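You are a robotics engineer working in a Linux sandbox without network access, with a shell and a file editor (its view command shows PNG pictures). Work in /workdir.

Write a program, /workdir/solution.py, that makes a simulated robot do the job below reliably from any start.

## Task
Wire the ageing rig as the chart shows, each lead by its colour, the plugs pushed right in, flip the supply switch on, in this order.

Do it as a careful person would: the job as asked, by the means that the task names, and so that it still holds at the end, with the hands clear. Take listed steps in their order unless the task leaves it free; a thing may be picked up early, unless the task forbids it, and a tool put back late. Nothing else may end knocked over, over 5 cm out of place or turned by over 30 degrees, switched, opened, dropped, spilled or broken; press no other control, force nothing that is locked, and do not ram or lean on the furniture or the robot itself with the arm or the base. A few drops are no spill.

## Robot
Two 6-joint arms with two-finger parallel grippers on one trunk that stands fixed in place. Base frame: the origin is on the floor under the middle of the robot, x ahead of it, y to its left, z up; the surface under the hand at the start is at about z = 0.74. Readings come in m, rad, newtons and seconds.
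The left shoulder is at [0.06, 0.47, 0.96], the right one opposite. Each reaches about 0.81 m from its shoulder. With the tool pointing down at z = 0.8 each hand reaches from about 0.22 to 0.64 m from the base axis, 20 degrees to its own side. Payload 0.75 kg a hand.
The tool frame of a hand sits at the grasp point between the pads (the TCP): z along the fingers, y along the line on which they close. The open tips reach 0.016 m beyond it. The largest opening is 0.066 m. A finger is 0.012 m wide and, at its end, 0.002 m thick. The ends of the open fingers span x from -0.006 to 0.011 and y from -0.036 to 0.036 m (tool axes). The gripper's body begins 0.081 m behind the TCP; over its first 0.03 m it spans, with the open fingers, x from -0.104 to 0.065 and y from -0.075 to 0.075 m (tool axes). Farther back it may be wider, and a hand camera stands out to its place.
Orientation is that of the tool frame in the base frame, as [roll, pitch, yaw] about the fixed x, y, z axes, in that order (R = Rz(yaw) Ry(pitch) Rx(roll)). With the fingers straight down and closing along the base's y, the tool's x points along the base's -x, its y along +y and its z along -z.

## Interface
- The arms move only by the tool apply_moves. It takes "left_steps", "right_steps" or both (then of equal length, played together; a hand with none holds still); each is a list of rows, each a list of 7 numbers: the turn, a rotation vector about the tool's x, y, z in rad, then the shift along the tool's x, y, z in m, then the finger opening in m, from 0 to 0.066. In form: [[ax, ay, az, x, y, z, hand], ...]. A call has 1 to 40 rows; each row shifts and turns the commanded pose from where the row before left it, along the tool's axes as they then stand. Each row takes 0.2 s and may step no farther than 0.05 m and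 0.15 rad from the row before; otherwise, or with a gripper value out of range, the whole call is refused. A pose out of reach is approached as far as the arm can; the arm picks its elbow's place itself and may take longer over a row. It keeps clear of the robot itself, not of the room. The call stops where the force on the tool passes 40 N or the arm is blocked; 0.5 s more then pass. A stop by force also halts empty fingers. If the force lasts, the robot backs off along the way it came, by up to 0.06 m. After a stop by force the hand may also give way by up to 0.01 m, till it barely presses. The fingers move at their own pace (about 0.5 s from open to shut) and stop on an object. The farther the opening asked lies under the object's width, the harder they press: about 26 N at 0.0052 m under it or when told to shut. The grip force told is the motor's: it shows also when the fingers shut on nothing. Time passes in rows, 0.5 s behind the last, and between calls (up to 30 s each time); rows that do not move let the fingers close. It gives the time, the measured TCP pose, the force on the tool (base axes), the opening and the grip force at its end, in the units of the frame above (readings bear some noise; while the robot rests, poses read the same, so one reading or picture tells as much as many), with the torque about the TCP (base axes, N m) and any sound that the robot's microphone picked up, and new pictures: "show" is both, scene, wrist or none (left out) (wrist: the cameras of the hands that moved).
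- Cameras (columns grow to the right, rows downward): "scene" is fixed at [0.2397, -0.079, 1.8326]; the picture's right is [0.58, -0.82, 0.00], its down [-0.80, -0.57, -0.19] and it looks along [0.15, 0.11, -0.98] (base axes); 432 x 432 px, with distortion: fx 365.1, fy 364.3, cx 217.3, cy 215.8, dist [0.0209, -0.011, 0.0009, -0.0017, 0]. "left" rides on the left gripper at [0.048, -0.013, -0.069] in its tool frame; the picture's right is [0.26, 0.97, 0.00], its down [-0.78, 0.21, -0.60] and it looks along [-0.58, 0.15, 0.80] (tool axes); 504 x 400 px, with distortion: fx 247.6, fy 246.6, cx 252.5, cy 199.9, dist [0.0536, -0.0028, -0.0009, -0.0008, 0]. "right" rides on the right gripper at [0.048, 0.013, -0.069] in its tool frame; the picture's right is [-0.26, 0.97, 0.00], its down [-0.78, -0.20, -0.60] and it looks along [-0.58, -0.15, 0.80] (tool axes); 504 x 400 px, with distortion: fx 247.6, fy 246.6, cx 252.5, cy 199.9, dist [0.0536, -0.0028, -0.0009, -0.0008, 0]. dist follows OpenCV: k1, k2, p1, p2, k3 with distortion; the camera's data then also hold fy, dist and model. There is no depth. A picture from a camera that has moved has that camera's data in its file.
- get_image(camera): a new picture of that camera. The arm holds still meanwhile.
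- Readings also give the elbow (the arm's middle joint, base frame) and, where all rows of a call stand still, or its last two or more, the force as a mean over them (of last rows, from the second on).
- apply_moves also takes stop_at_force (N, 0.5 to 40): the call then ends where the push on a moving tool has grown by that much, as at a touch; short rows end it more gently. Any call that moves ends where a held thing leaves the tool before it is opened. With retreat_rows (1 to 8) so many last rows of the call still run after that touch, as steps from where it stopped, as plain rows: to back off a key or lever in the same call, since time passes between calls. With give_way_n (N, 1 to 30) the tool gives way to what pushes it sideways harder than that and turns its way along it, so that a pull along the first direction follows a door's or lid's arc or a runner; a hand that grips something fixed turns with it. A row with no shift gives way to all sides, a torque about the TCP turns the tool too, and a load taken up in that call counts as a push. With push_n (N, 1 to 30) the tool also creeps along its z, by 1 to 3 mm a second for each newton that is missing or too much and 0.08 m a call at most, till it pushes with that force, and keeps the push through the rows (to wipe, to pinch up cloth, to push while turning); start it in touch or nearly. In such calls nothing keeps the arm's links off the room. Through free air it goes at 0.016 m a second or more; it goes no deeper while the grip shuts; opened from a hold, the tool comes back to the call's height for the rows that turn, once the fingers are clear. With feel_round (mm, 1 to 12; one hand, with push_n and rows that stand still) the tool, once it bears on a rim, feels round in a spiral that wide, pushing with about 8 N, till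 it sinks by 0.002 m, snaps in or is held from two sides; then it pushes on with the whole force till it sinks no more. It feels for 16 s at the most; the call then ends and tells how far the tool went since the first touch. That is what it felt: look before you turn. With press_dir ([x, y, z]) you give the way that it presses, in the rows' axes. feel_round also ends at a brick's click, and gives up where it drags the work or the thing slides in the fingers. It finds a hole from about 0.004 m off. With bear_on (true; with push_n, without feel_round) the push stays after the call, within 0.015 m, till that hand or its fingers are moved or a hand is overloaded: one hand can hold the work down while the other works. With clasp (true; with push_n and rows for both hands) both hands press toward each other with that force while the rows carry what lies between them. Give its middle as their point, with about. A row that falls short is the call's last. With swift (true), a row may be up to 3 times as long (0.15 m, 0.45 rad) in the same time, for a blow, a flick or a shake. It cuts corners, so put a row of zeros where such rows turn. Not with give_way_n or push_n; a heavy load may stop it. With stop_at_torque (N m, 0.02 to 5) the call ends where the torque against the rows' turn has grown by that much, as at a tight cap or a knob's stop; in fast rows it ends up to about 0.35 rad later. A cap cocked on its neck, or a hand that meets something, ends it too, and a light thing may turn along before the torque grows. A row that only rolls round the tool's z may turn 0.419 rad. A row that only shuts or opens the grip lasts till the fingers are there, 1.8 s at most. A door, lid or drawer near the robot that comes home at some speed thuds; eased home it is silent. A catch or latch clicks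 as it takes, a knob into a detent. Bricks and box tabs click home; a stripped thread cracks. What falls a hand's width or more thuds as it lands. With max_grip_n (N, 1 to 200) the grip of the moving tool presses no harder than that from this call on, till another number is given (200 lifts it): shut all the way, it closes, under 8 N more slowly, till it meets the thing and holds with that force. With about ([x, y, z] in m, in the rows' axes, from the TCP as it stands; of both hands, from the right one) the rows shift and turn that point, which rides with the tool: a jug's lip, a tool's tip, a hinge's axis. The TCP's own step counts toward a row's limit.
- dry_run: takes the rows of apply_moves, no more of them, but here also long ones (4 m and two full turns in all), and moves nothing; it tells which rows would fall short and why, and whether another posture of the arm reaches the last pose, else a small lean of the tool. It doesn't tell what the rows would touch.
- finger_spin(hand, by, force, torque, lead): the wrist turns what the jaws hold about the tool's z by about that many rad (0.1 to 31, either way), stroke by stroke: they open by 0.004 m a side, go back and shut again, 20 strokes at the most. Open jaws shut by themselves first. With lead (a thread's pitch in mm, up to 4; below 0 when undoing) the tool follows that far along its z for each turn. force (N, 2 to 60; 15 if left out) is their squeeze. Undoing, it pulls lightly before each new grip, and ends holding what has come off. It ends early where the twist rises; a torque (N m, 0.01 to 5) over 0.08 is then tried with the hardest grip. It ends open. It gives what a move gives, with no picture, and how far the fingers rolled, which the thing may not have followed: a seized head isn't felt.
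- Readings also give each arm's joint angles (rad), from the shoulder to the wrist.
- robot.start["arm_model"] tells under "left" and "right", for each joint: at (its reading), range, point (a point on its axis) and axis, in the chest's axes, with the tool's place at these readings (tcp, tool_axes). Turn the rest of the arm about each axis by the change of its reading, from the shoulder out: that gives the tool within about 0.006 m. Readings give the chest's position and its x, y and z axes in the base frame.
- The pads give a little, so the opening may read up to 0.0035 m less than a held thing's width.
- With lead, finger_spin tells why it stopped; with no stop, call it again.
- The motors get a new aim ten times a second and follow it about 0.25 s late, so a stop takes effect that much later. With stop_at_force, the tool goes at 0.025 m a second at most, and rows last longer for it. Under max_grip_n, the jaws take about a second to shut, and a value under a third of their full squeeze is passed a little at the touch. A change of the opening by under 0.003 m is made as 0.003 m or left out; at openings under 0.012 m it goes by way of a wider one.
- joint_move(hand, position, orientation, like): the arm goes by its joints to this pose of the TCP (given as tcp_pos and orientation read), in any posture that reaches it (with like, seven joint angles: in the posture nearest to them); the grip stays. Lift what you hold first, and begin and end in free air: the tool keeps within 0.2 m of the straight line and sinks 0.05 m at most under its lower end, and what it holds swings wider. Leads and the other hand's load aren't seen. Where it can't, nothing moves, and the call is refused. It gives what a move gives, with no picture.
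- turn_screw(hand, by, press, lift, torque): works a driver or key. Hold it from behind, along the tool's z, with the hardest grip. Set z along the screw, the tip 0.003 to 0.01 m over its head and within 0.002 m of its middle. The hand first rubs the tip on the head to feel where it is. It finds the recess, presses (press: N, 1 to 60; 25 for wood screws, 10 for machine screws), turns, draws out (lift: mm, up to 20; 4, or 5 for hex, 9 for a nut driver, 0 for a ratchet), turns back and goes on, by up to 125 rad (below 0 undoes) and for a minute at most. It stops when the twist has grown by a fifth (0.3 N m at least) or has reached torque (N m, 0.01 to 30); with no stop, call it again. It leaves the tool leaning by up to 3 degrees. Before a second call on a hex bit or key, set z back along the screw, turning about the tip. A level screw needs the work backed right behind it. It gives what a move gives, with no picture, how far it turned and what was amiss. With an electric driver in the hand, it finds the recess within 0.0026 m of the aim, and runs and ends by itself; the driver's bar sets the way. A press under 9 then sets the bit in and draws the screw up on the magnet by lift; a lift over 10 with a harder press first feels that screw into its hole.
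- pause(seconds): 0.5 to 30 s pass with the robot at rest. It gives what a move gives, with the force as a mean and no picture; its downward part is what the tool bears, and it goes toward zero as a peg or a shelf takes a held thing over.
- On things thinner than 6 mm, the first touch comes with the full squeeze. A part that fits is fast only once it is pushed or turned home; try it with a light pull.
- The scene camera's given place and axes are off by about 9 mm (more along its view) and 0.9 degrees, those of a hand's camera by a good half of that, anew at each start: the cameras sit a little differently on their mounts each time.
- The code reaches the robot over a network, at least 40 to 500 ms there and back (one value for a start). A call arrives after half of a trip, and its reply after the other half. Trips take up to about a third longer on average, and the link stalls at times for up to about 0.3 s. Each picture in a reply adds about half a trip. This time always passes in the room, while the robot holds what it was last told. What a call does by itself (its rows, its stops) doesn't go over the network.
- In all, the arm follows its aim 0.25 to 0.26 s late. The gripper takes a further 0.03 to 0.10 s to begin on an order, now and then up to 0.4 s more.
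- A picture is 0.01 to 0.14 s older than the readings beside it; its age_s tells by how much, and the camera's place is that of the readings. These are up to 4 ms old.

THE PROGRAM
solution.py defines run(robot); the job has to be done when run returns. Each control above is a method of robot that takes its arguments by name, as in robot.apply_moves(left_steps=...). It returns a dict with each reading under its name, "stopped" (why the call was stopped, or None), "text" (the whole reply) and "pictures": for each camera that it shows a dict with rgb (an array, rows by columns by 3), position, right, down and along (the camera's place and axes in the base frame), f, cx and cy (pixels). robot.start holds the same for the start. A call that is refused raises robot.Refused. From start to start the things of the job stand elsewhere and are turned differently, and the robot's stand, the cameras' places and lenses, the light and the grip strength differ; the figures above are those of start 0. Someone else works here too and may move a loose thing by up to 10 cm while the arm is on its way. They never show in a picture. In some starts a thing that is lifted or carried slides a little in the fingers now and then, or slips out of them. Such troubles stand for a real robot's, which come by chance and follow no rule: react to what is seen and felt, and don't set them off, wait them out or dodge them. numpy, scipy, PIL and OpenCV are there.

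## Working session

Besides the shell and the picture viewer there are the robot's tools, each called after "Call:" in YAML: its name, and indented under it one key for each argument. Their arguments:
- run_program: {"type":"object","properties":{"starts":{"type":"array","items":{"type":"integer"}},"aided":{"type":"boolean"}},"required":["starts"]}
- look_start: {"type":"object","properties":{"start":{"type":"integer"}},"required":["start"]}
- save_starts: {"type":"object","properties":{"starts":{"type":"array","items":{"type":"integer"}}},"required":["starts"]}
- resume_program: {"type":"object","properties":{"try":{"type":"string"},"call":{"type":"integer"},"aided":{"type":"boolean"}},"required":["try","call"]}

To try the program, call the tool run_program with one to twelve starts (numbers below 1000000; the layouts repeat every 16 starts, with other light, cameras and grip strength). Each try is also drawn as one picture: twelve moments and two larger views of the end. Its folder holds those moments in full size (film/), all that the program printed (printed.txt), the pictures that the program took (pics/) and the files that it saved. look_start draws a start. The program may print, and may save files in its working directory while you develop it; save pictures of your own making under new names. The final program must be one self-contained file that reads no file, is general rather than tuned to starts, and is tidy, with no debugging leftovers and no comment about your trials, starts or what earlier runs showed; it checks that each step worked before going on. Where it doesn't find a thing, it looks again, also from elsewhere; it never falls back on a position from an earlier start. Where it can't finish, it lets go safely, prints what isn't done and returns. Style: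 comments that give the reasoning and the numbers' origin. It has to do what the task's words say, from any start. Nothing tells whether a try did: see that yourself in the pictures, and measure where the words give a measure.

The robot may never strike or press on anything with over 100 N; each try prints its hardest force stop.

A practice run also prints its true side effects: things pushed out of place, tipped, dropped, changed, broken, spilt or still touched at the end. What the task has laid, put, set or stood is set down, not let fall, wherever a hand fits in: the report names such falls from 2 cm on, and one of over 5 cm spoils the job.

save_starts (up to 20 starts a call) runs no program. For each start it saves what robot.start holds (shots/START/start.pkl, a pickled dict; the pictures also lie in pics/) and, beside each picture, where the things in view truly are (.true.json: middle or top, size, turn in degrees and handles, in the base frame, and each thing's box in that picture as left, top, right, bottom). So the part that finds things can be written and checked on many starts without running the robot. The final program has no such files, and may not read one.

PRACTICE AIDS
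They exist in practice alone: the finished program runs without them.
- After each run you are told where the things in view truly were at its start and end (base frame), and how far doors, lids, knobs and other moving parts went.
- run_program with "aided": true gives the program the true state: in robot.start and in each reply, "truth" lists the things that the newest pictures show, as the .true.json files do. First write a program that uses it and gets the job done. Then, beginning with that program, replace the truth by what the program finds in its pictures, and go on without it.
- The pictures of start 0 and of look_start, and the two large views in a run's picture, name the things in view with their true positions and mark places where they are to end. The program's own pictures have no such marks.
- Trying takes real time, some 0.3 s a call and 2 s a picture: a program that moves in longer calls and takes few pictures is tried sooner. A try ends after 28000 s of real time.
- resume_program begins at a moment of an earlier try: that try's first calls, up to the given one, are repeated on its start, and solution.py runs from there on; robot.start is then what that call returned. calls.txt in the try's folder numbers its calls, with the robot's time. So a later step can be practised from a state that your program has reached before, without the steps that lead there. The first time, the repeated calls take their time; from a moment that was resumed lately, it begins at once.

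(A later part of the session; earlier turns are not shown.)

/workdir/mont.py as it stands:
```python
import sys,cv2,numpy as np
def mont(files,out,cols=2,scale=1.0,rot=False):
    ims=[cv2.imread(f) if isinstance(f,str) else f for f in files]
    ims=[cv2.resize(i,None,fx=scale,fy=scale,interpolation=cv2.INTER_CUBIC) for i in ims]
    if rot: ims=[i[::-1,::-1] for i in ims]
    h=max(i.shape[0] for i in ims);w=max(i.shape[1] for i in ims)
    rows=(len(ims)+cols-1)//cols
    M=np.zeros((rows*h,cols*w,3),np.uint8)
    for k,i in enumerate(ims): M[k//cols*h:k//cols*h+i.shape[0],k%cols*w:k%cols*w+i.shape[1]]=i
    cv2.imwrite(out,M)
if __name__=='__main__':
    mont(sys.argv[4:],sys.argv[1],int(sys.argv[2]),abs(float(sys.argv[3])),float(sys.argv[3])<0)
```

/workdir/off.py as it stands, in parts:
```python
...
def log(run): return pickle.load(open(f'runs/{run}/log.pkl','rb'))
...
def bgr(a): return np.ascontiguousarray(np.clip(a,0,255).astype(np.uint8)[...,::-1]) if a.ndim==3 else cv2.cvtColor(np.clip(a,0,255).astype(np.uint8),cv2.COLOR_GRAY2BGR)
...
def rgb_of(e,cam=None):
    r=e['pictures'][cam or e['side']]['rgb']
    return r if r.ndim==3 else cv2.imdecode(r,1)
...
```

```bash
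cd /workdir; ls; wc -l src/*.py *.py; cat src/10_head.py src/20_arm.py
```

```text
base.py
c1.py
c2.py
c3.py
c4.py
c5.py
c6.py
c7.py
dev.py
e1.py
e2.py
e3.py
e4.py
e5.py
e6.py
e7.py
geo.py
kin_.py
m1.py
mont.py
obs.pkl
off.py
out.txt
pics
pp.py
runs
shots
solution.py
src
start0
t1.py
t2.py
t3.py
v
  108 src/10_head.py
  217 src/20_arm.py
  153 src/30_rig.py
   33 base.py
   34 c1.py
   62 c2.py
   50 c3.py
    8 c4.py
   12 c5.py
   25 c6.py
   25 c7.py
   38 dev.py
   17 e1.py
   23 e2.py
   30 e3.py
   50 e4.py
   82 e5.py
   11 e6.py
   91 e7.py
   43 geo.py
   14 kin_.py
   21 m1.py
   12 mont.py
   32 off.py
    8 pp.py
  607 solution.py
   20 t1.py
   14 t2.py
   15 t3.py
 1855 total
"""Wire the ageing rig as its chart shows, then switch its supply on.

The motors' readings are millimetres and degrees off, while a socket takes a pin only within
about 2 mm. So each arm first finds the rig's labelled sockets and calibrates itself on them.
All later work is done in the rig's frame: the origin lies on the table under socket IN,
x points into the sockets, y to the left and z up. Lengths are in m, angles in rad unless
they are called degrees.
"""
import itertools
from collections import Counter

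import cv2
import numpy as np
from numpy.linalg import inv, norm
from scipy.spatial.transform import Rotation

MM = 1e-3
X, Y, Z = np.eye(3)

# From the robot's description.
TABLE_HEIGHT = 0.74
WIDE_OPEN = 0.066
TURNING_JOINTS = [0, 1, 3, 4, 5, 6]  # the third of the seven readings is always zero

# Measured on the arm, from the shoulder out: how far friction makes each joint trail its
# aim when it turns forth or back, and its stiffness in N m / rad.
LAG_FORTH = np.array([1.5, 7, 9, 2, 3, 3]) * 1e-3
LAG_BACK = np.array([-2.5, -22, -6, -2, -3, -3]) * 1e-3
STIFFNESS = np.array([73, 250, 300, 57, 105, 20])
# The rear corner of a finger's end in the tool frame: the lowest point of a hand that tilts.
FINGER_HEEL = np.array([8, 0, 16]) * MM

# The rig's own dimensions, measured in pictures: each socket's place along the front, and
# the width and height of the label that stands 22 mm above it (mm).
RIG = {"OUT": (135, 34, 11.5), "IN": (0, 18.5, 15),
       "1": (-54, 10, 15), "2": (-96, 10.5, 15), "3": (-138, 11, 15), "4": (-180, 11.5, 15),
       "A": (-296, 14.5, 15), "B": (-352, 13.5, 15), "C": (-408, 14.5, 15), "D": (-464, 13.5, 15)}
SOCKET_HEIGHT = 36 * MM
SOCKETS = {name: np.array([0, size[0] * MM, SOCKET_HEIGHT]) for name, size in RIG.items()}


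class Stuck(Exception):
    """A step that the job depends on cannot be done."""


# ---------------------------------------------------------------- geometry

def frame(at, axes=np.eye(3)):
    """The 4 x 4 pose with this origin and these axes (also for stacks of them)."""
    pose = np.zeros(np.shape(at)[:-1] + (4, 4))
    pose[..., :3, :3], pose[..., :3, 3], pose[..., 3, 3] = axes, at, 1
    return pose


def twist(step):
    """The pose given by a shift and a rotation vector."""
    step = np.asarray(step, float)
    axes = Rotation.from_rotvec(step[..., 3:].reshape(-1, 3)).as_matrix()
    return frame(step[..., :3], axes.reshape(step.shape[:-1] + (3, 3)))


def gap(a, b):
    """Shift and rotation vector that take pose a to pose b, in the outer axes."""
    return np.r_[b[:3, 3] - a[:3, 3], Rotation.from_matrix(b[:3, :3] @ a[:3, :3].T).as_rotvec()]


def shifted(pose, shift, turn=(0, 0, 0)):
    return frame(pose[:3, 3] + shift, Rotation.from_rotvec(turn).as_matrix() @ pose[:3, :3])


def carry(pose, points):
    return points @ pose[:3, :3].T + pose[:3, 3]


def heading(degrees):
    return np.array([np.cos(np.radians(degrees)), np.sin(np.radians(degrees)), 0])


def posture(at, yaw=0, tilt=0, roll=0):
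    """A hand's pose, in degrees from fingers-down: tilt points the fingers forward."""
    turn = Rotation.from_euler("ZXY", [yaw, roll, -tilt], degrees=True).as_matrix()
    return frame(at, turn @ np.diag([-1.0, 1, -1]))


def between(a, b, step, turn=0.12):
    """Evenly spaced poses after a, up to b."""
    way = gap(a, b)
    count = int(max(norm(way[:3]) / step, norm(way[3:]) / turn)) + 1
    return [shifted(a, way[:3] * k / count, way[3:] * k / count) for k in range(1, count + 1)]


def grid(corner, across, down, columns, rows):
    """The points of a flat raster in space, to rectify a picture on."""
    return corner + np.arange(columns)[:, None] * across + np.arange(rows)[:, None, None] * down


def robust_fit(misfit, x, rounds):
    """Gauss-Newton that discounts outliers. Both x and the misfits count in standard
    deviations, so a unit prior pulls x to zero. misfit takes a stack of candidates."""
    probes = np.vstack([np.zeros(len(x)), 1e-4 * np.eye(len(x))])
    for _ in range(rounds):
        values = misfit(x + probes)
        error, slope = values[0], (values[1:] - values[0]) / 1e-4
        weighted = slope / (1 + (error / max(2.5, 3 * np.median(abs(error)))) ** 2)
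        x = x - np.linalg.solve(weighted @ slope.T + np.eye(len(x)), weighted @ error + x)
    return x


# ---------------------------------------------------------------- arms and cameras

class Arm:
    """One arm: its calibrated kinematics, its camera and its moves in the rig's frame."""

    # Standard deviations of the calibration's unknowns, from the errors that the robot's
    # description names: joint zeros, the rig's pose, the hand's and the camera's seat.
    SPREAD = np.array([0.02, 0.02, 0.02, 0.05, 0.05, 0.06,
                       0.05, 0.05, 0.004, 0.005, 0.005, 0.1,
                       0.001, 0.001, 0.001, 0.005, 0.005, 0.005,
                       0.005, 0.005, 0.007, 0.01, 0.01, 0.01])

    def __init__(self, robot, side):
        self.robot, self.side = robot, side
        self.sign = 1 if side == "left" else -1
        start = robot.start
        model = start["arm_model"][side]
        chest = frame(start["chest position"], np.transpose(start["chest axes"]))
        self.zero, self.limits, points, axes = (
            np.array(model[key], float)[TURNING_JOINTS] for key in ("at", "range", "point", "axis"))
        self.points = carry(chest, points)
        self.axes = axes @ chest[:3, :3].T / norm(axes, axis=1)[:, None]
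        self.screws = np.zeros((6, 4, 4))
        self.screws[:, :3, :3] = np.cross(np.eye(3), self.axes[:, None])
        self.screws[:, :3, 3] = np.cross(self.points, self.axes)
        self.home = chest @ frame(model["tcp"], self.square(model["tool_axes"]))

        self.grip = WIDE_OPEN
        self.lag = np.zeros(6)  # how far the motors' aim is believed to lead the joints
        self.read(start)

        picture = start["pictures"][side]
        camera = frame(picture["position"], self.square([picture[k] for k in ("right", "down", "along")]))
        self.nominal_mount = inv(self.chain(self.q)) @ camera
        self.focal = np.array([picture["f"], picture.get("fy", picture["f"])])
        self.centre = np.array([picture["cx"], picture["cy"]])
        self.distortion = np.array(picture.get("dist", np.zeros(5)), float)

        self.origin = TABLE_HEIGHT * Z  # the rig's origin in the base frame, once it is found
        self.sightings = []             # (joint angles, socket, direction in the camera)
        self.fingertips = []            # (point on the hand, direction in the camera)
        self.adopt(np.zeros(len(self.SPREAD)))

    @staticmethod
    def square(axes):
        return Rotation.from_matrix(np.transpose(axes)).as_matrix()

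    # ----- kinematics

    def links(self, q):
        """How each link is displaced at these joint angles (also for stacks of them)."""
        angle = (q - self.zero)[..., None, None]
        turns = np.eye(4) + np.sin(angle) * self.screws + (1 - np.cos(angle)) * (self.screws @ self.screws)
        return list(itertools.accumulate(np.moveaxis(turns, -3, 0), np.matmul))

    def chain(self, q):
        """The tool's pose as the robot reckons it."""
        return self.links(q)[-1] @ self.home

    def jacobian(self, q):
        links = np.array(self.links(q))
        axes = np.einsum("jab,jb->ja", links[:, :3, :3], self.axes)
        points = np.einsum("jab,jb->ja", links[:, :3, :3], self.points) + links[:, :3, 3]
        return np.c_[np.cross(axes, (links[-1] @ self.home)[:3, 3] - points), axes].T

    def invert_chain(self, pose, q):
        """Damped Newton steps from q to the joint angles of a pose; None if there are none."""
        for _ in range(40):
            miss = gap(self.chain(q), pose)
            if norm(miss) < 5e-5:
                return q
            slope = self.jacobian(q)
            step = np.linalg.solve(slope.T @ slope + 1e-6 * np.eye(6), slope.T @ miss)
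            q = q + step / max(1, abs(step).max() / 0.3)
        return None

    def hand(self, q=None):
        """The tool's true pose in the rig's frame."""
        return self.base @ self.chain((self.q if q is None else q) + self.offsets) @ self.seat

    def joints_for(self, pose, near):
        q = self.invert_chain(inv(self.base) @ pose @ inv(self.seat), near + self.offsets)
        return None if q is None else q - self.offsets

    def ease(self, pose):
        """How far (rad) a pose keeps from a stretched elbow, a straight wrist and the joints'
        ends; below zero the arm no longer follows its orders closely."""
        ahead = (inv(self.base) @ pose)[:3, 3] - self.points[0]
        swing = np.arctan2(ahead[1], ahead[0]) * self.axes[0, 2]
        q = self.joints_for(pose, np.array([swing, 0.5, 1.5, 0, 1.2, swing]))
        if q is None:
            return -1.0
        return min(q[2] - 0.6, q[4] - 0.22, *(q - self.limits[:, 0] - 0.1), *(self.limits[:, 1] - q - 0.1))

    # ----- calibration

    def unpack(self, x):
        x = x * self.SPREAD
        return (x[..., :6], twist(x[..., 6:12]) @ frame(-self.origin), twist(x[..., 12:18]),
                self.nominal_mount @ twist(x[..., 18:]))

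    def adopt(self, x):
        self.unknowns = x
        self.offsets, self.base, self.seat, self.mount = self.unpack(x)

    def misfit(self, x):
        """By how much (in units of 0.4 mm) each seen socket and fingertip misses its ray."""
        offsets, base, seat, mount = self.unpack(x[:, None])
        q, points, rays = map(np.array, zip(*self.sightings))
        groups = [(base @ self.chain(q + offsets) @ seat @ mount, points, rays)]
        if self.fingertips:
            groups.append((mount, *map(np.array, zip(*self.fingertips))))
        misses = []
        for eye, points, rays in groups:
            seen = ((points - eye[..., :3, 3])[..., None, :] @ eye[..., :3, :3])[..., 0, :]
            misses.append((seen - rays * seen[..., 2:])[..., :2].reshape(len(x), -1))
        return np.hstack(misses) / (0.4 * MM)

    def refit(self, rounds=3):
        self.adopt(robust_fit(self.misfit, self.unknowns, rounds))

    # ----- moving

    def read(self, reply):
        self.reply = reply
        self.opening = reply[self.side + "_gripper_width"]
        self.force = np.array(reply[self.side + "_ft_force"])
        axes = Rotation.from_euler("xyz", reply[self.side + "_orientation"]).as_matrix()
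        angles = np.array(reply[self.side + "_joint angles"])[TURNING_JOINTS]
        # The tool's pose is given with more digits than the joint angles.
        finer = self.invert_chain(frame(reply[self.side + "_tcp_pos"], axes), angles)
        self.q = angles if finer is None else finer

    def send(self, aims, grip=None, rest=0, **options):
        """Aim the motors at these joint angles in turn, then stand still for some rows."""
        self.grip = self.grip if grip is None else float(grip)
        poses = [self.chain(self.q + self.lag)]
        for aim in aims:
            poses += between(poses[-1], self.chain(aim), 0.049, 0.149)  # a row's limits
        steps = [gap(np.eye(4), inv(a) @ b) for a, b in zip(poses, poses[1:])] + [np.zeros(6)] * rest
        rows = [[*step[3:].tolist(), *step[:3].tolist(), self.grip] for step in steps]
        for first in range(0, len(rows), 40):
            self.read(self.robot.apply_moves(**{self.side + "_steps": rows[first:first + 40]}, **options))
            if self.reply["stopped"]:
                self.lag = np.zeros(6)  # a stop sets the aim to where the arm is
                return False
        if aims:
            self.lag = aims[-1] - self.q
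        return True

    def move(self, *goals, step=0.04, **options):
        """Go through free air by these poses, aiming each joint ahead by what friction will
        take. Tells whether the move ran to its end."""
        q, lag, aims = self.q, self.lag, []
        for a, b in zip((self.hand(),) + goals, goals):
            for pose in between(a, b, step):
                then = self.joints_for(pose, q)
                if then is not None:
                    # A joint that turns back by 3 mrad has to cross all its friction.
                    lag = np.clip(lag + 10 * (then - q), LAG_BACK, LAG_FORTH)
                    q = then
                    aims.append(q + lag)
        done = self.send(aims, **options)
        if done:
            # Reckoning from the reading, not from the order, makes the next move correct this one.
            self.lag = lag
        return done

    def look(self, *goals, rest=2, **options):
        """Move and take a picture. It is up to 0.14 s old, so the arm has to rest first."""
        if not self.move(*goals, rest=rest, show="wrist", **options):
            self.send([], rest=rest, show="wrist")
        return View(self, self.reply["pictures"][self.side]["rgb"])

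    def heard(self, sound):
        return any(line.startswith("heard") and sound in line for line in self.reply["text"].splitlines())


class View:
    """A hand camera's picture with the joint angles that it was taken at."""

    def __init__(self, arm, rgb):
        self.arm, self.q, self.opening = arm, arm.q, arm.opening
        self.rgb = np.asarray(rgb, np.float32)

    @property
    def hand(self):
        return self.arm.hand(self.q)

    @property
    def eye(self):
        return self.hand @ self.arm.mount

    def project(self, points):
        seen = carry(inv(self.eye), points)
        depth = np.maximum(seen[..., 2], 0.3 * norm(seen, axis=-1))  # keeps what is behind out
        x, y = seen[..., 0] / depth, seen[..., 1] / depth
        k1, k2, p1, p2, k3 = self.arm.distortion
        r = x * x + y * y
        radial = 1 + r * (k1 + r * (k2 + r * k3))
        bent = np.stack([x * radial + 2 * p1 * x * y + p2 * (r + 2 * x * x),
                         y * radial + 2 * p2 * x * y + p1 * (r + 2 * y * y)], -1)
        return bent * self.arm.focal + self.arm.centre

    def direction(self, point):
        """The direction to a point, in the camera's axes and at unit depth."""
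        seen = carry(inv(self.eye), point)
        return seen / seen[2]

    def sample(self, points, image=None):
        pixels = self.project(points).astype(np.float32)
        return cv2.remap(self.rgb if image is None else image, pixels, None, cv2.INTER_LINEAR)

    def pixel_size(self, point):
        return norm(point - self.eye[:3, 3]) / self.arm.focal[0]
```

```bash
cd /workdir; cat src/30_rig.py; cat e7.py; cat dev.py; cat off.py
```

```text
# ---------------------------------------------------------------- finding the rig

RASTER = 0.6 * MM  # of rectified pictures of the rig's front


def ring_pattern(light_box, blur):
    """A socket: a dark disc with light rings of 3.8 and 8.9 mm radius."""
    fine = np.arange(-96, 97) * RASTER / 4 / MM
    radius = np.hypot(fine, fine[:, None])
    pattern = 0.7 * (abs(radius - 3.8) < 0.4) + (abs(radius - 8.9) <= 0.5) + light_box * (radius > 9.4)
    return cv2.GaussianBlur(pattern.astype(np.float32), (0, 0), 4 * blur / RASTER)[20:-20:4, 20:-20:4]


def label_pattern(name, degrees, blur):
    ink = cv2.putText(np.zeros((200, 400), np.uint8), name, (30, 150), cv2.FONT_HERSHEY_SIMPLEX, 4, 255, 20)
    if name == "1":
        cv2.line(ink, (46, 150), (102, 150), 255, 16)  # the rig's 1 stands on a foot
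    left, top, width, height = cv2.boundingRect(ink)
    size = np.array(RIG[name][1:]) * MM / RASTER
    canvas = (np.maximum(size, 26) + 10).astype(int)
    linear = cv2.getRotationMatrix2D((0, 0), degrees, 1)[:, :2] * size / (width, height)
    placing = np.c_[linear, canvas / 2 - linear @ (left + width / 2, top + height / 2)]
    ink = cv2.warpAffine(cv2.blur(ink, (4, 4)), placing, canvas).astype(np.float32)
    return cv2.GaussianBlur(-ink if name == "OUT" else ink, (0, 0), blur / RASTER)


def likeness(image, pattern):
    """Correlation with a pattern, at the pattern's middle. Blank areas score nothing."""
    pattern = pattern - pattern.mean()
    size = pattern.shape[::-1]
    variance = cv2.blur(image * image, size) - cv2.blur(image, size) ** 2
    return cv2.filter2D(image, -1, pattern / pattern.std() / pattern.size) / np.sqrt(abs(variance) + 1)


def front_patch(view, middle, half_width, half_height):
    """Red channel (in which the blue box is as dark as the black one), rectified on an
    upright plane, with the raster's points."""
    columns, rows = int(half_width / RASTER), int(half_height / RASTER)
    points = grid(middle + RASTER * (columns * Y + rows * Z), -RASTER * Y, -RASTER * Z,
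                  2 * columns + 1, 2 * rows + 1)
    return view.sample(points, view.rgb[..., 0]), points


def read_label(view, socket):
    """The name written above a socket, or None where no name stands out."""
    patch, _ = front_patch(view, socket + 22 * MM * Z, 27 * MM, 17 * MM)
    row, column = np.array(patch.shape) // 2
    blur = 0.8 * view.pixel_size(socket)
    scores = Counter({
        name: max(likeness(patch, label_pattern(name, degrees, blur))[row - 7:row + 8, column - 8:column + 9].max()
                  for degrees in (-7, 0, 7)) for name in RIG})
    (name, best), (_, second) = scores.most_common(2)
    return name if best > max(0.65, second + 0.03) else None


def search_sockets(view, depths):
    """Sockets by name, looked for on upright planes at these x; each with a point on its ray."""
    eye, hits = view.eye[:3, 3], []
    for x in depths:
        middle = np.array([x, eye[1], SOCKET_HEIGHT])
        distance = norm(middle - eye)
        patch, points = front_patch(view, middle, distance, 0.02 + 0.2 * distance)
        for light_box in (0, 1):
            # A dark disc on a light box is a plainer pattern and so needs a higher score.
            score = likeness(patch, ring_pattern(light_box, 0.9 * view.pixel_size(middle))) - 0.2 * light_box
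            peaks = (score > 0.62) & (score == cv2.dilate(score, np.ones((31, 31), np.uint8)))
            hits += zip(score[peaks], points[peaks])
    found, tried = {}, []
    for _, point in sorted(hits, key=lambda hit: -hit[0]):
        if len(tried) < 12 and all(norm(view.direction(point) - other) > 0.04 for other in tried):
            tried.append(view.direction(point))
            found.setdefault(read_label(view, point), point)
    found.pop(None, None)
    return found


def pinpoint_socket(view, name, reach=6 * MM, least=0.7):
    """Where a socket shows on the rig's front, near where it is expected; or None."""
    patch, points = front_patch(view, SOCKETS[name], reach + 12 * MM, reach + 12 * MM)
    blur = max(0.9 * view.pixel_size(SOCKETS[name]), 0.5 * MM)
    score = likeness(patch, ring_pattern(name == "OUT", blur)) - 0.2 * (name == "OUT")
    _, best, _, peak = cv2.minMaxLoc(score[20:-20, 20:-20])
    column, row = np.add(peak, 20)
    around = score[row - 1:row + 2, column - 1:column + 2]
    if best < max(least, around.max()):
        return None
    across, down = ((c - a) / (4 * b - 2 * a - 2 * c + 1e-9) for a, b, c in (around[1], around[:, 1]))
    return points[row, column] - RASTER * (across * Y + down * Z)


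def note_sockets(view, found):
    view.arm.sightings += [(view.q, SOCKETS[name], view.direction(point))
                           for name, point in found.items() if point is not None]


def find_rig(arm):
    """Look over the table from well above it till two labelled sockets agree on the rig's place."""
    for y, height, tilt in ((0.1, 0.22, 0), (0.2, 0.2, 5), (0.02, 0.2, 5), (0.32, 0.2, 5), (0.15, 0.2, -15)):
        view = arm.look(posture([0.36, arm.sign * y, height], 0, tilt))
        eye = view.eye[:3, 3]
        found = search_sockets(view, eye[0] + np.geomspace(0.12, 0.4, 14))
        origins = [eye + (point - eye) * (SOCKET_HEIGHT - eye[2]) / (point - eye)[2] - SOCKETS[name]
                   for name, point in found.items()]
        for a, b in itertools.combinations(origins, 2):
            if norm(a - b) < 20 * MM:
                note_sockets(view, found)
                arm.origin = arm.origin + (a + b) / 2
                arm.refit(12)
                return view
    raise Stuck(f"the {arm.side} hand's camera finds no labelled sockets")


def note_fingertips(arm, views):
    """The fingers are what stays dark in all views; their corners place the camera on the hand."""
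    brightest = np.max([view.rgb.min(axis=2) for view in views], axis=0)
    view = views[0]
    for side in (1, -1):
        corner = np.array([FINGER_HEEL[0], side * WIDE_OPEN / 2, FINGER_HEEL[2]])
        places = grid(corner - 20 * MM * (X + Y), 0.2 * MM * X, 0.2 * MM * Y, 200, 200)
        patch = view.sample(carry(view.hand, places), brightest).astype(np.uint8)
        _, dark = cv2.threshold(np.minimum(patch, np.percentile(patch, 70).astype(np.uint8)), 0, 1,
                                cv2.THRESH_BINARY_INV | cv2.THRESH_OTSU)
        _, blobs, sizes, _ = cv2.connectedComponentsWithStats(dark)
        finger = places[blobs == 1 + sizes[1:, cv2.CC_STAT_AREA].argmax()]
        seen = finger[(finger @ (X - side * Y)).argmax()]
        arm.fingertips.append((corner, view.direction(carry(view.hand, seen))))


def calibrate(arm):
    """View the sockets on the arm's side in varied postures, from afar first, and fit the
    arm's errors to where they show."""
    views = [find_rig(arm)]
    names = ("OUT", "IN", "1", "2") if arm.side == "left" else ("D", "B", "4", "2")
    # Which socket, mm before and above it, and yaw, tilt and roll as for the left arm.
    for index, back, up, yaw, tilt, roll in (
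            (2, 80, 120, -25, 15, 0), (1, 120, 120, 0, 20, 0), (0, 110, 100, 25, 5, 0), (0, 100, 70, -25, 5, 0),
            (0, 50, 35, 0, 22, 0), (1, 50, 35, 0, 22, 0), (2, 50, 35, 0, 22, -10), (3, 50, 35, 0, 22, -20),
            (3, 140, 60, -10, 22, 0)):
        yaw, roll = arm.sign * yaw, arm.sign * roll
        place = SOCKETS[names[index]] + MM * (up * Z - back * heading(yaw))
        view = arm.look(posture(place, yaw, tilt, roll))
        note_sockets(view, search_sockets(view, view.eye[0, 3] * np.linspace(-0.16, 0.16, 5)))
        arm.refit(6)
        views.append(view)
    arm.sightings = []
    for view in views:
        note_sockets(view, {name: pinpoint_socket(view, name) for name in SOCKETS})
    if len(arm.sightings) < 10:
        raise Stuck(f"the {arm.side} arm saw too few sockets to calibrate itself")
    note_fingertips(arm, views)
    arm.refit(6)


ORG=np.array([.532,.105,.74])
def run(robot):
    L,R=Arm(robot,'left'),Arm(robot,'right')
    rng=np.random.default_rng(int(robot.start['left_tcp_pos'][0]*1e4))
    def park(A):
        h=A.hand();A.look(shifted(h,Z*max(0,.15-h[2,3])),posture(np.array([.3,.33*A.sign,.98])-A.origin,0,-15),grip=WIDE_OPEN)
    def chart(A,ps):
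        for p in ps: A.look(posture(np.array(p[:3])-A.origin,*p[3:]))
    def table(A,ps):
        for y in ps: A.look(posture([-.2,y,.2],0,-15))
    park(R);calibrate(L);chart(L,[(.42,.06,1.03,-25,40),(.42,.04,1.07,-20,55)]);table(L,[-.05,.1]);park(L)
    calibrate(R);chart(R,[(.42,-.1,1.03,20,40)]);table(R,[-.2,-.35])
    for A in (L,R): dbg(A.side,len(A.sightings),(A.misfit(A.unknowns[None])[0]*.4).std(),A.unknowns.round(1))
    def plugs(col):
        for e in LOG[::-1]:
            T=[t for t in e['truth'] if t['name']==col+' plug']
            if T: return T
    def near(A,col):
        t=min(plugs(col),key=lambda t:norm(t['centre']-ORG-A.hand()[:3,3]));return t['centre']-ORG,(t['yaw']+180)%180-90,t['tilt']
    def pick(A,t,col):
        c=t['centre']-ORG;yaw=(t['yaw']+180)%180-90
        p=c-2.3*MM*heading(yaw);p[2]=.0178
        tilt,roll=next(((ti,r) for ti in (22,15) for r in (0,10,-10) if A.ease(posture(p,yaw,ti,r))>0),(0,0))
        dbg('pick',col,c,yaw,tilt,roll)
        if not tilt: return
        h=A.hand()
        A.look(shifted(h,Z*max(0,.1-h[2,3])),posture(c+[-.01,0,.1],yaw*.5,-10),grip=WIDE_OPEN)
        G=posture(p,yaw,tilt,roll)
        A.look(shifted(G,.028*Z),grip=.028);dbg('pre',gap(G,A.hand())*1e3)
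        for z in (12,3,1,-1):
            A.look(shifted(G,z*MM*Z),step=.008) if z==3 else A.move(shifted(G,z*MM*Z),step=.008,rest=1)
            dbg('down',z,gap(G,A.hand())*1e3,A.force)
            if A.force[2]>7: break
        A.send([A.q],grip=0,rest=3);dbg('shut',gap(G,A.hand())*1e3,A.force,A.opening)
        A.look(shifted(A.hand(),.03*Z),step=.015,grip=0);dbg('lift',A.opening,near(A,col))
        if not .0105<A.opening<.0125:
            A.move(shifted(G,.004*Z));A.move(grip=.03,rest=2);A.move(shifted(G,.05*Z));return
        return tilt
    def insert(A,col,k,tilt):
        S=SOCKETS[k];C=[];Yw=[]
        roll=next((r for r in (0,10,20,30) if A.ease(posture(S+[-.02,0,.01],0,tilt,-A.sign*r))>.15),30 if k in '12' else 0)*-A.sign
        def note(tag):
            c,yaw,ti=near(A,col);h=A.hand();C.append(carry(inv(h),c))
            dbg(tag,((c-S)*1e3+[15,0,0]).round(0),yaw,ti,(gap(home,h)*1e3).round(1) if home is not None else '',A.force)
            return yaw
        home=None
        P=posture(S+[-.07,0,.012],0,tilt,roll)
        A.look(P,step=.03);yaw=note('front')
        A.look(shifted(P,[.012,0,0]),step=.008);note('front')
        P=shifted(P,0,[0,0,-np.radians(yaw)])
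        off=np.r_[0,rng.normal(size=2)*MM]
        def aim(): return frame(S+off-.0147*X-P[:3,:3]@np.mean(C,0),P[:3,:3])
        for d in (-28,-19):
            home=aim();A.look(shifted(home,d*MM*X),step=.006);note('app')
        home=aim()
        for d in (-13,-9.5):
            A.move(shifted(home,d*MM*X),step=.003,rest=1);note('near')
        free=A.lag;trim=np.zeros(3);ok=False
        def aimq(F,side=0):
            h=A.hand();depth=(h-home)[0,3]
            q=A.joints_for(shifted(home,(depth+MM)*X+trim+side),A.q)
            return q+free+A.jacobian(q).T@np.r_[X,np.cross(S-h[:3,3],X)]*F/STIFFNESS
        for F in (.5,1.5,4,8,12,16,20):
            a0=A.q+A.lag;a=aimq(F)
            done=A.send([(a0+a)/2,a] if F>3 else [a],rest=1);note('F %s'%F)
            if A.heard('snap'): ok=True;break
            if not done: break
            if F>=4: trim=np.clip(trim-.5*(A.hand()-home)[:3,3]*[0,0,1],-.003,.003)
        else:
            for F,r in ((16,2),(18,3.5)):
                done=A.send([aimq(F,r*MM*np.array([0,np.sin(t)*.6,np.cos(t)])) for t in np.arange(9)*np.pi/4]+[aimq(F)]);note('wiggle')
                F=-F
                if A.heard('snap'): ok=True;break
                if not done: break
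        dbg('RESULT',col,k,A.side,roll,(off*1e3).round(1),ok,F)
        a0=A.q+A.lag;A.send([(a0+A.q)/2,A.q],rest=1);note('relaxed')
        if not ok:
            A.look(shifted(A.hand(),-.05*X));note('out');A.move(posture(A.hand()[:3,3]*[1,1,0]+.022*Z,0,tilt))
        A.look(grip=.024)
        A.look(shifted(A.hand(),-.06*A.hand()[:3,2]));note('left')
    last=R
    for col,k,A,which in (('green','4',R,1),('green','C',R,-1),('red','B',R,-1),('red','1',R,1),('blue','D',R,-1),('blue','3',R,1),('yellow','A',R,-1),('yellow','2',L,1),('white','IN',L,-1),('white','OUT',L,1)):
        if A is not last: park(last)
        last=A
        T=[t for t in plugs(col) if t['centre'][2]<0.765]
        if not T: continue
        t=max(T,key=lambda t:which*t['centre'][1])
        if abs((t['yaw']+180)%180-90)>50 and t['centre'][0]>.45: continue
        tilt=pick(A,t,col)
        if tilt: insert(A,col,k,tilt)
    park(L)
# ======== development wrapper: logging only
import pickle, builtins, traceback, time, sys
LOG = []
_out = open('out.txt', 'w')
np.set_printoptions(precision=4, suppress=True, linewidth=200)
def dbg(*a): builtins.print(len(LOG) - 1, *a, file=_out, flush=True)
class Spy:
    def __init__(s, robot):
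        s.r, s.start, s.Refused = robot, robot.start, robot.Refused
        s.keep(robot.start, 'start', None)
    def keep(s, r, tag, side):
        e = {k: v for k, v in r.items() if k != 'pictures'}
        e['pictures'] = {k: dict(v, rgb=cv2.imencode('.png', v['rgb'])[1]) for k, v in r.get('pictures', {}).items()}
        e['tag'], e['side'] = tag, side
        e['cal'] = {a.side: (a.origin, a.unknowns, a.lag) for a in ARMS}
        LOG.append(e)
    def apply_moves(s, **kw):
        r = s.r.apply_moves(**kw)
        f = sys._getframe(1); names = []
        while f and f.f_code.co_name != 'run':
            if f.f_code.co_name not in ('send', 'move', 'look'): names.append(f.f_code.co_name)
            f = f.f_back
        s.keep(r, '<'.join(names[:2]), 'left' if 'left_steps' in kw else 'right')
        LOG[-1]['kw'] = kw
        extra = [l for l in r['text'].splitlines() if not l.startswith(('left', 'right', 'chest', 'clock', 'picture'))]
        if r['stopped'] or any('heard' in l or 'reach' in l for l in extra): dbg('  !!', r['clock'], r['stopped'], [l[:150] for l in extra])
        return r
    def __getattr__(s, n): return getattr(s.r, n)
ARMS = []
_init = Arm.__init__
def _init2(self, *a): _init(self, *a); ARMS.append(self)
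Arm.__init__ = _init2
_run = run
def run(robot):
    try: _run(Spy(robot))
    except Exception:
        dbg(traceback.format_exc()); builtins.print(traceback.format_exc()[-600:])
    finally: pickle.dump(LOG, open('log.pkl', 'wb'))
"""offline helpers: load src, replay logged replies"""
import pickle,glob,sys,time,copy
src=''.join(open(f).read() for f in sorted(glob.glob('/workdir/src/*.py')))
open('/tmp/sol_all.py','w').write(src)
exec(compile(src,'/tmp/sol_all.py','exec'))
from mont import mont
np.set_printoptions(precision=4, suppress=True, linewidth=170)
ORG=np.array([.532,.105,.74])
class Fake:
    def __init__(s,start): s.start=start
def log(run): return pickle.load(open(f'runs/{run}/log.pkl','rb'))
def shot(n): return pickle.load(open(f'shots/{n}/start.pkl','rb'))
def view_of(arm,e):
    arm.read(e); return View(arm,e['pictures'][arm.side]['rgb'])
def bgr(a): return np.ascontiguousarray(np.clip(a,0,255).astype(np.uint8)[...,::-1]) if a.ndim==3 else cv2.cvtColor(np.clip(a,0,255).astype(np.uint8),cv2.COLOR_GRAY2BGR)
def log2(run):
    L=log(run)
    return L
def rgb_of(e,cam=None):
    r=e['pictures'][cam or e['side']]['rgb']
    return r if r.ndim==3 else cv2.imdecode(r,1)
def arms_of(L):
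    st=dict(L[0]);return {s:Arm(Fake(st),s) for s in ('left','right')}
def view_at(L,A,i,cal=None):
    e=L[i];a=A[e['side']];c=L[i if cal is None else cal]['cal'][a.side]
    a.origin=c[0];a.adopt(c[1]);a.read(e);return View(a,rgb_of(e))
def sheet(L,I,out='v/a.png',cols=4,scale=.8):
    ims=[]
    for i in I:
        if L[i]['side'] in L[i]['pictures']:
            im=bgr(rgb_of(L[i])[::-1,::-1]);cv2.putText(im,f"{i} {L[i]['tag']}",(5,25),0,.7,(0,255,255),2);ims.append(im)
    mont(ims,out,cols,scale)
```

```bash
cd /workdir; cat mont.py; python3 -c "
from off import *
ims=[]
for s in (1,2,3,5,6,8):
    L=log(f'008_start{s}')
    for i in (12,13,27):
        ims.append(bgr(rgb_of(L[i])[::-1,::-1]))
mont(ims[:9],'v/a.png',3,1)
mont(ims[9:],'v/b.png',3,1)
"
```

```text
import sys,cv2,numpy as np
def mont(files,out,cols=2,scale=1.0,rot=False):
    ims=[cv2.imread(f) if isinstance(f,str) else f for f in files]
    ims=[cv2.resize(i,None,fx=scale,fy=scale,interpolation=cv2.INTER_CUBIC) for i in ims]
    if rot: ims=[i[::-1,::-1] for i in ims]
    h=max(i.shape[0] for i in ims);w=max(i.shape[1] for i in ims)
    rows=(len(ims)+cols-1)//cols
    M=np.zeros((rows*h,cols*w,3),np.uint8)
    for k,i in enumerate(ims): M[k//cols*h:k//cols*h+i.shape[0],k%cols*w:k%cols*w+i.shape[1]]=i
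    cv2.imwrite(out,M)
if __name__=='__main__':
    mont(sys.argv[4:],sys.argv[1],int(sys.argv[2]),abs(float(sys.argv[3])),float(sys.argv[3])<0)
```

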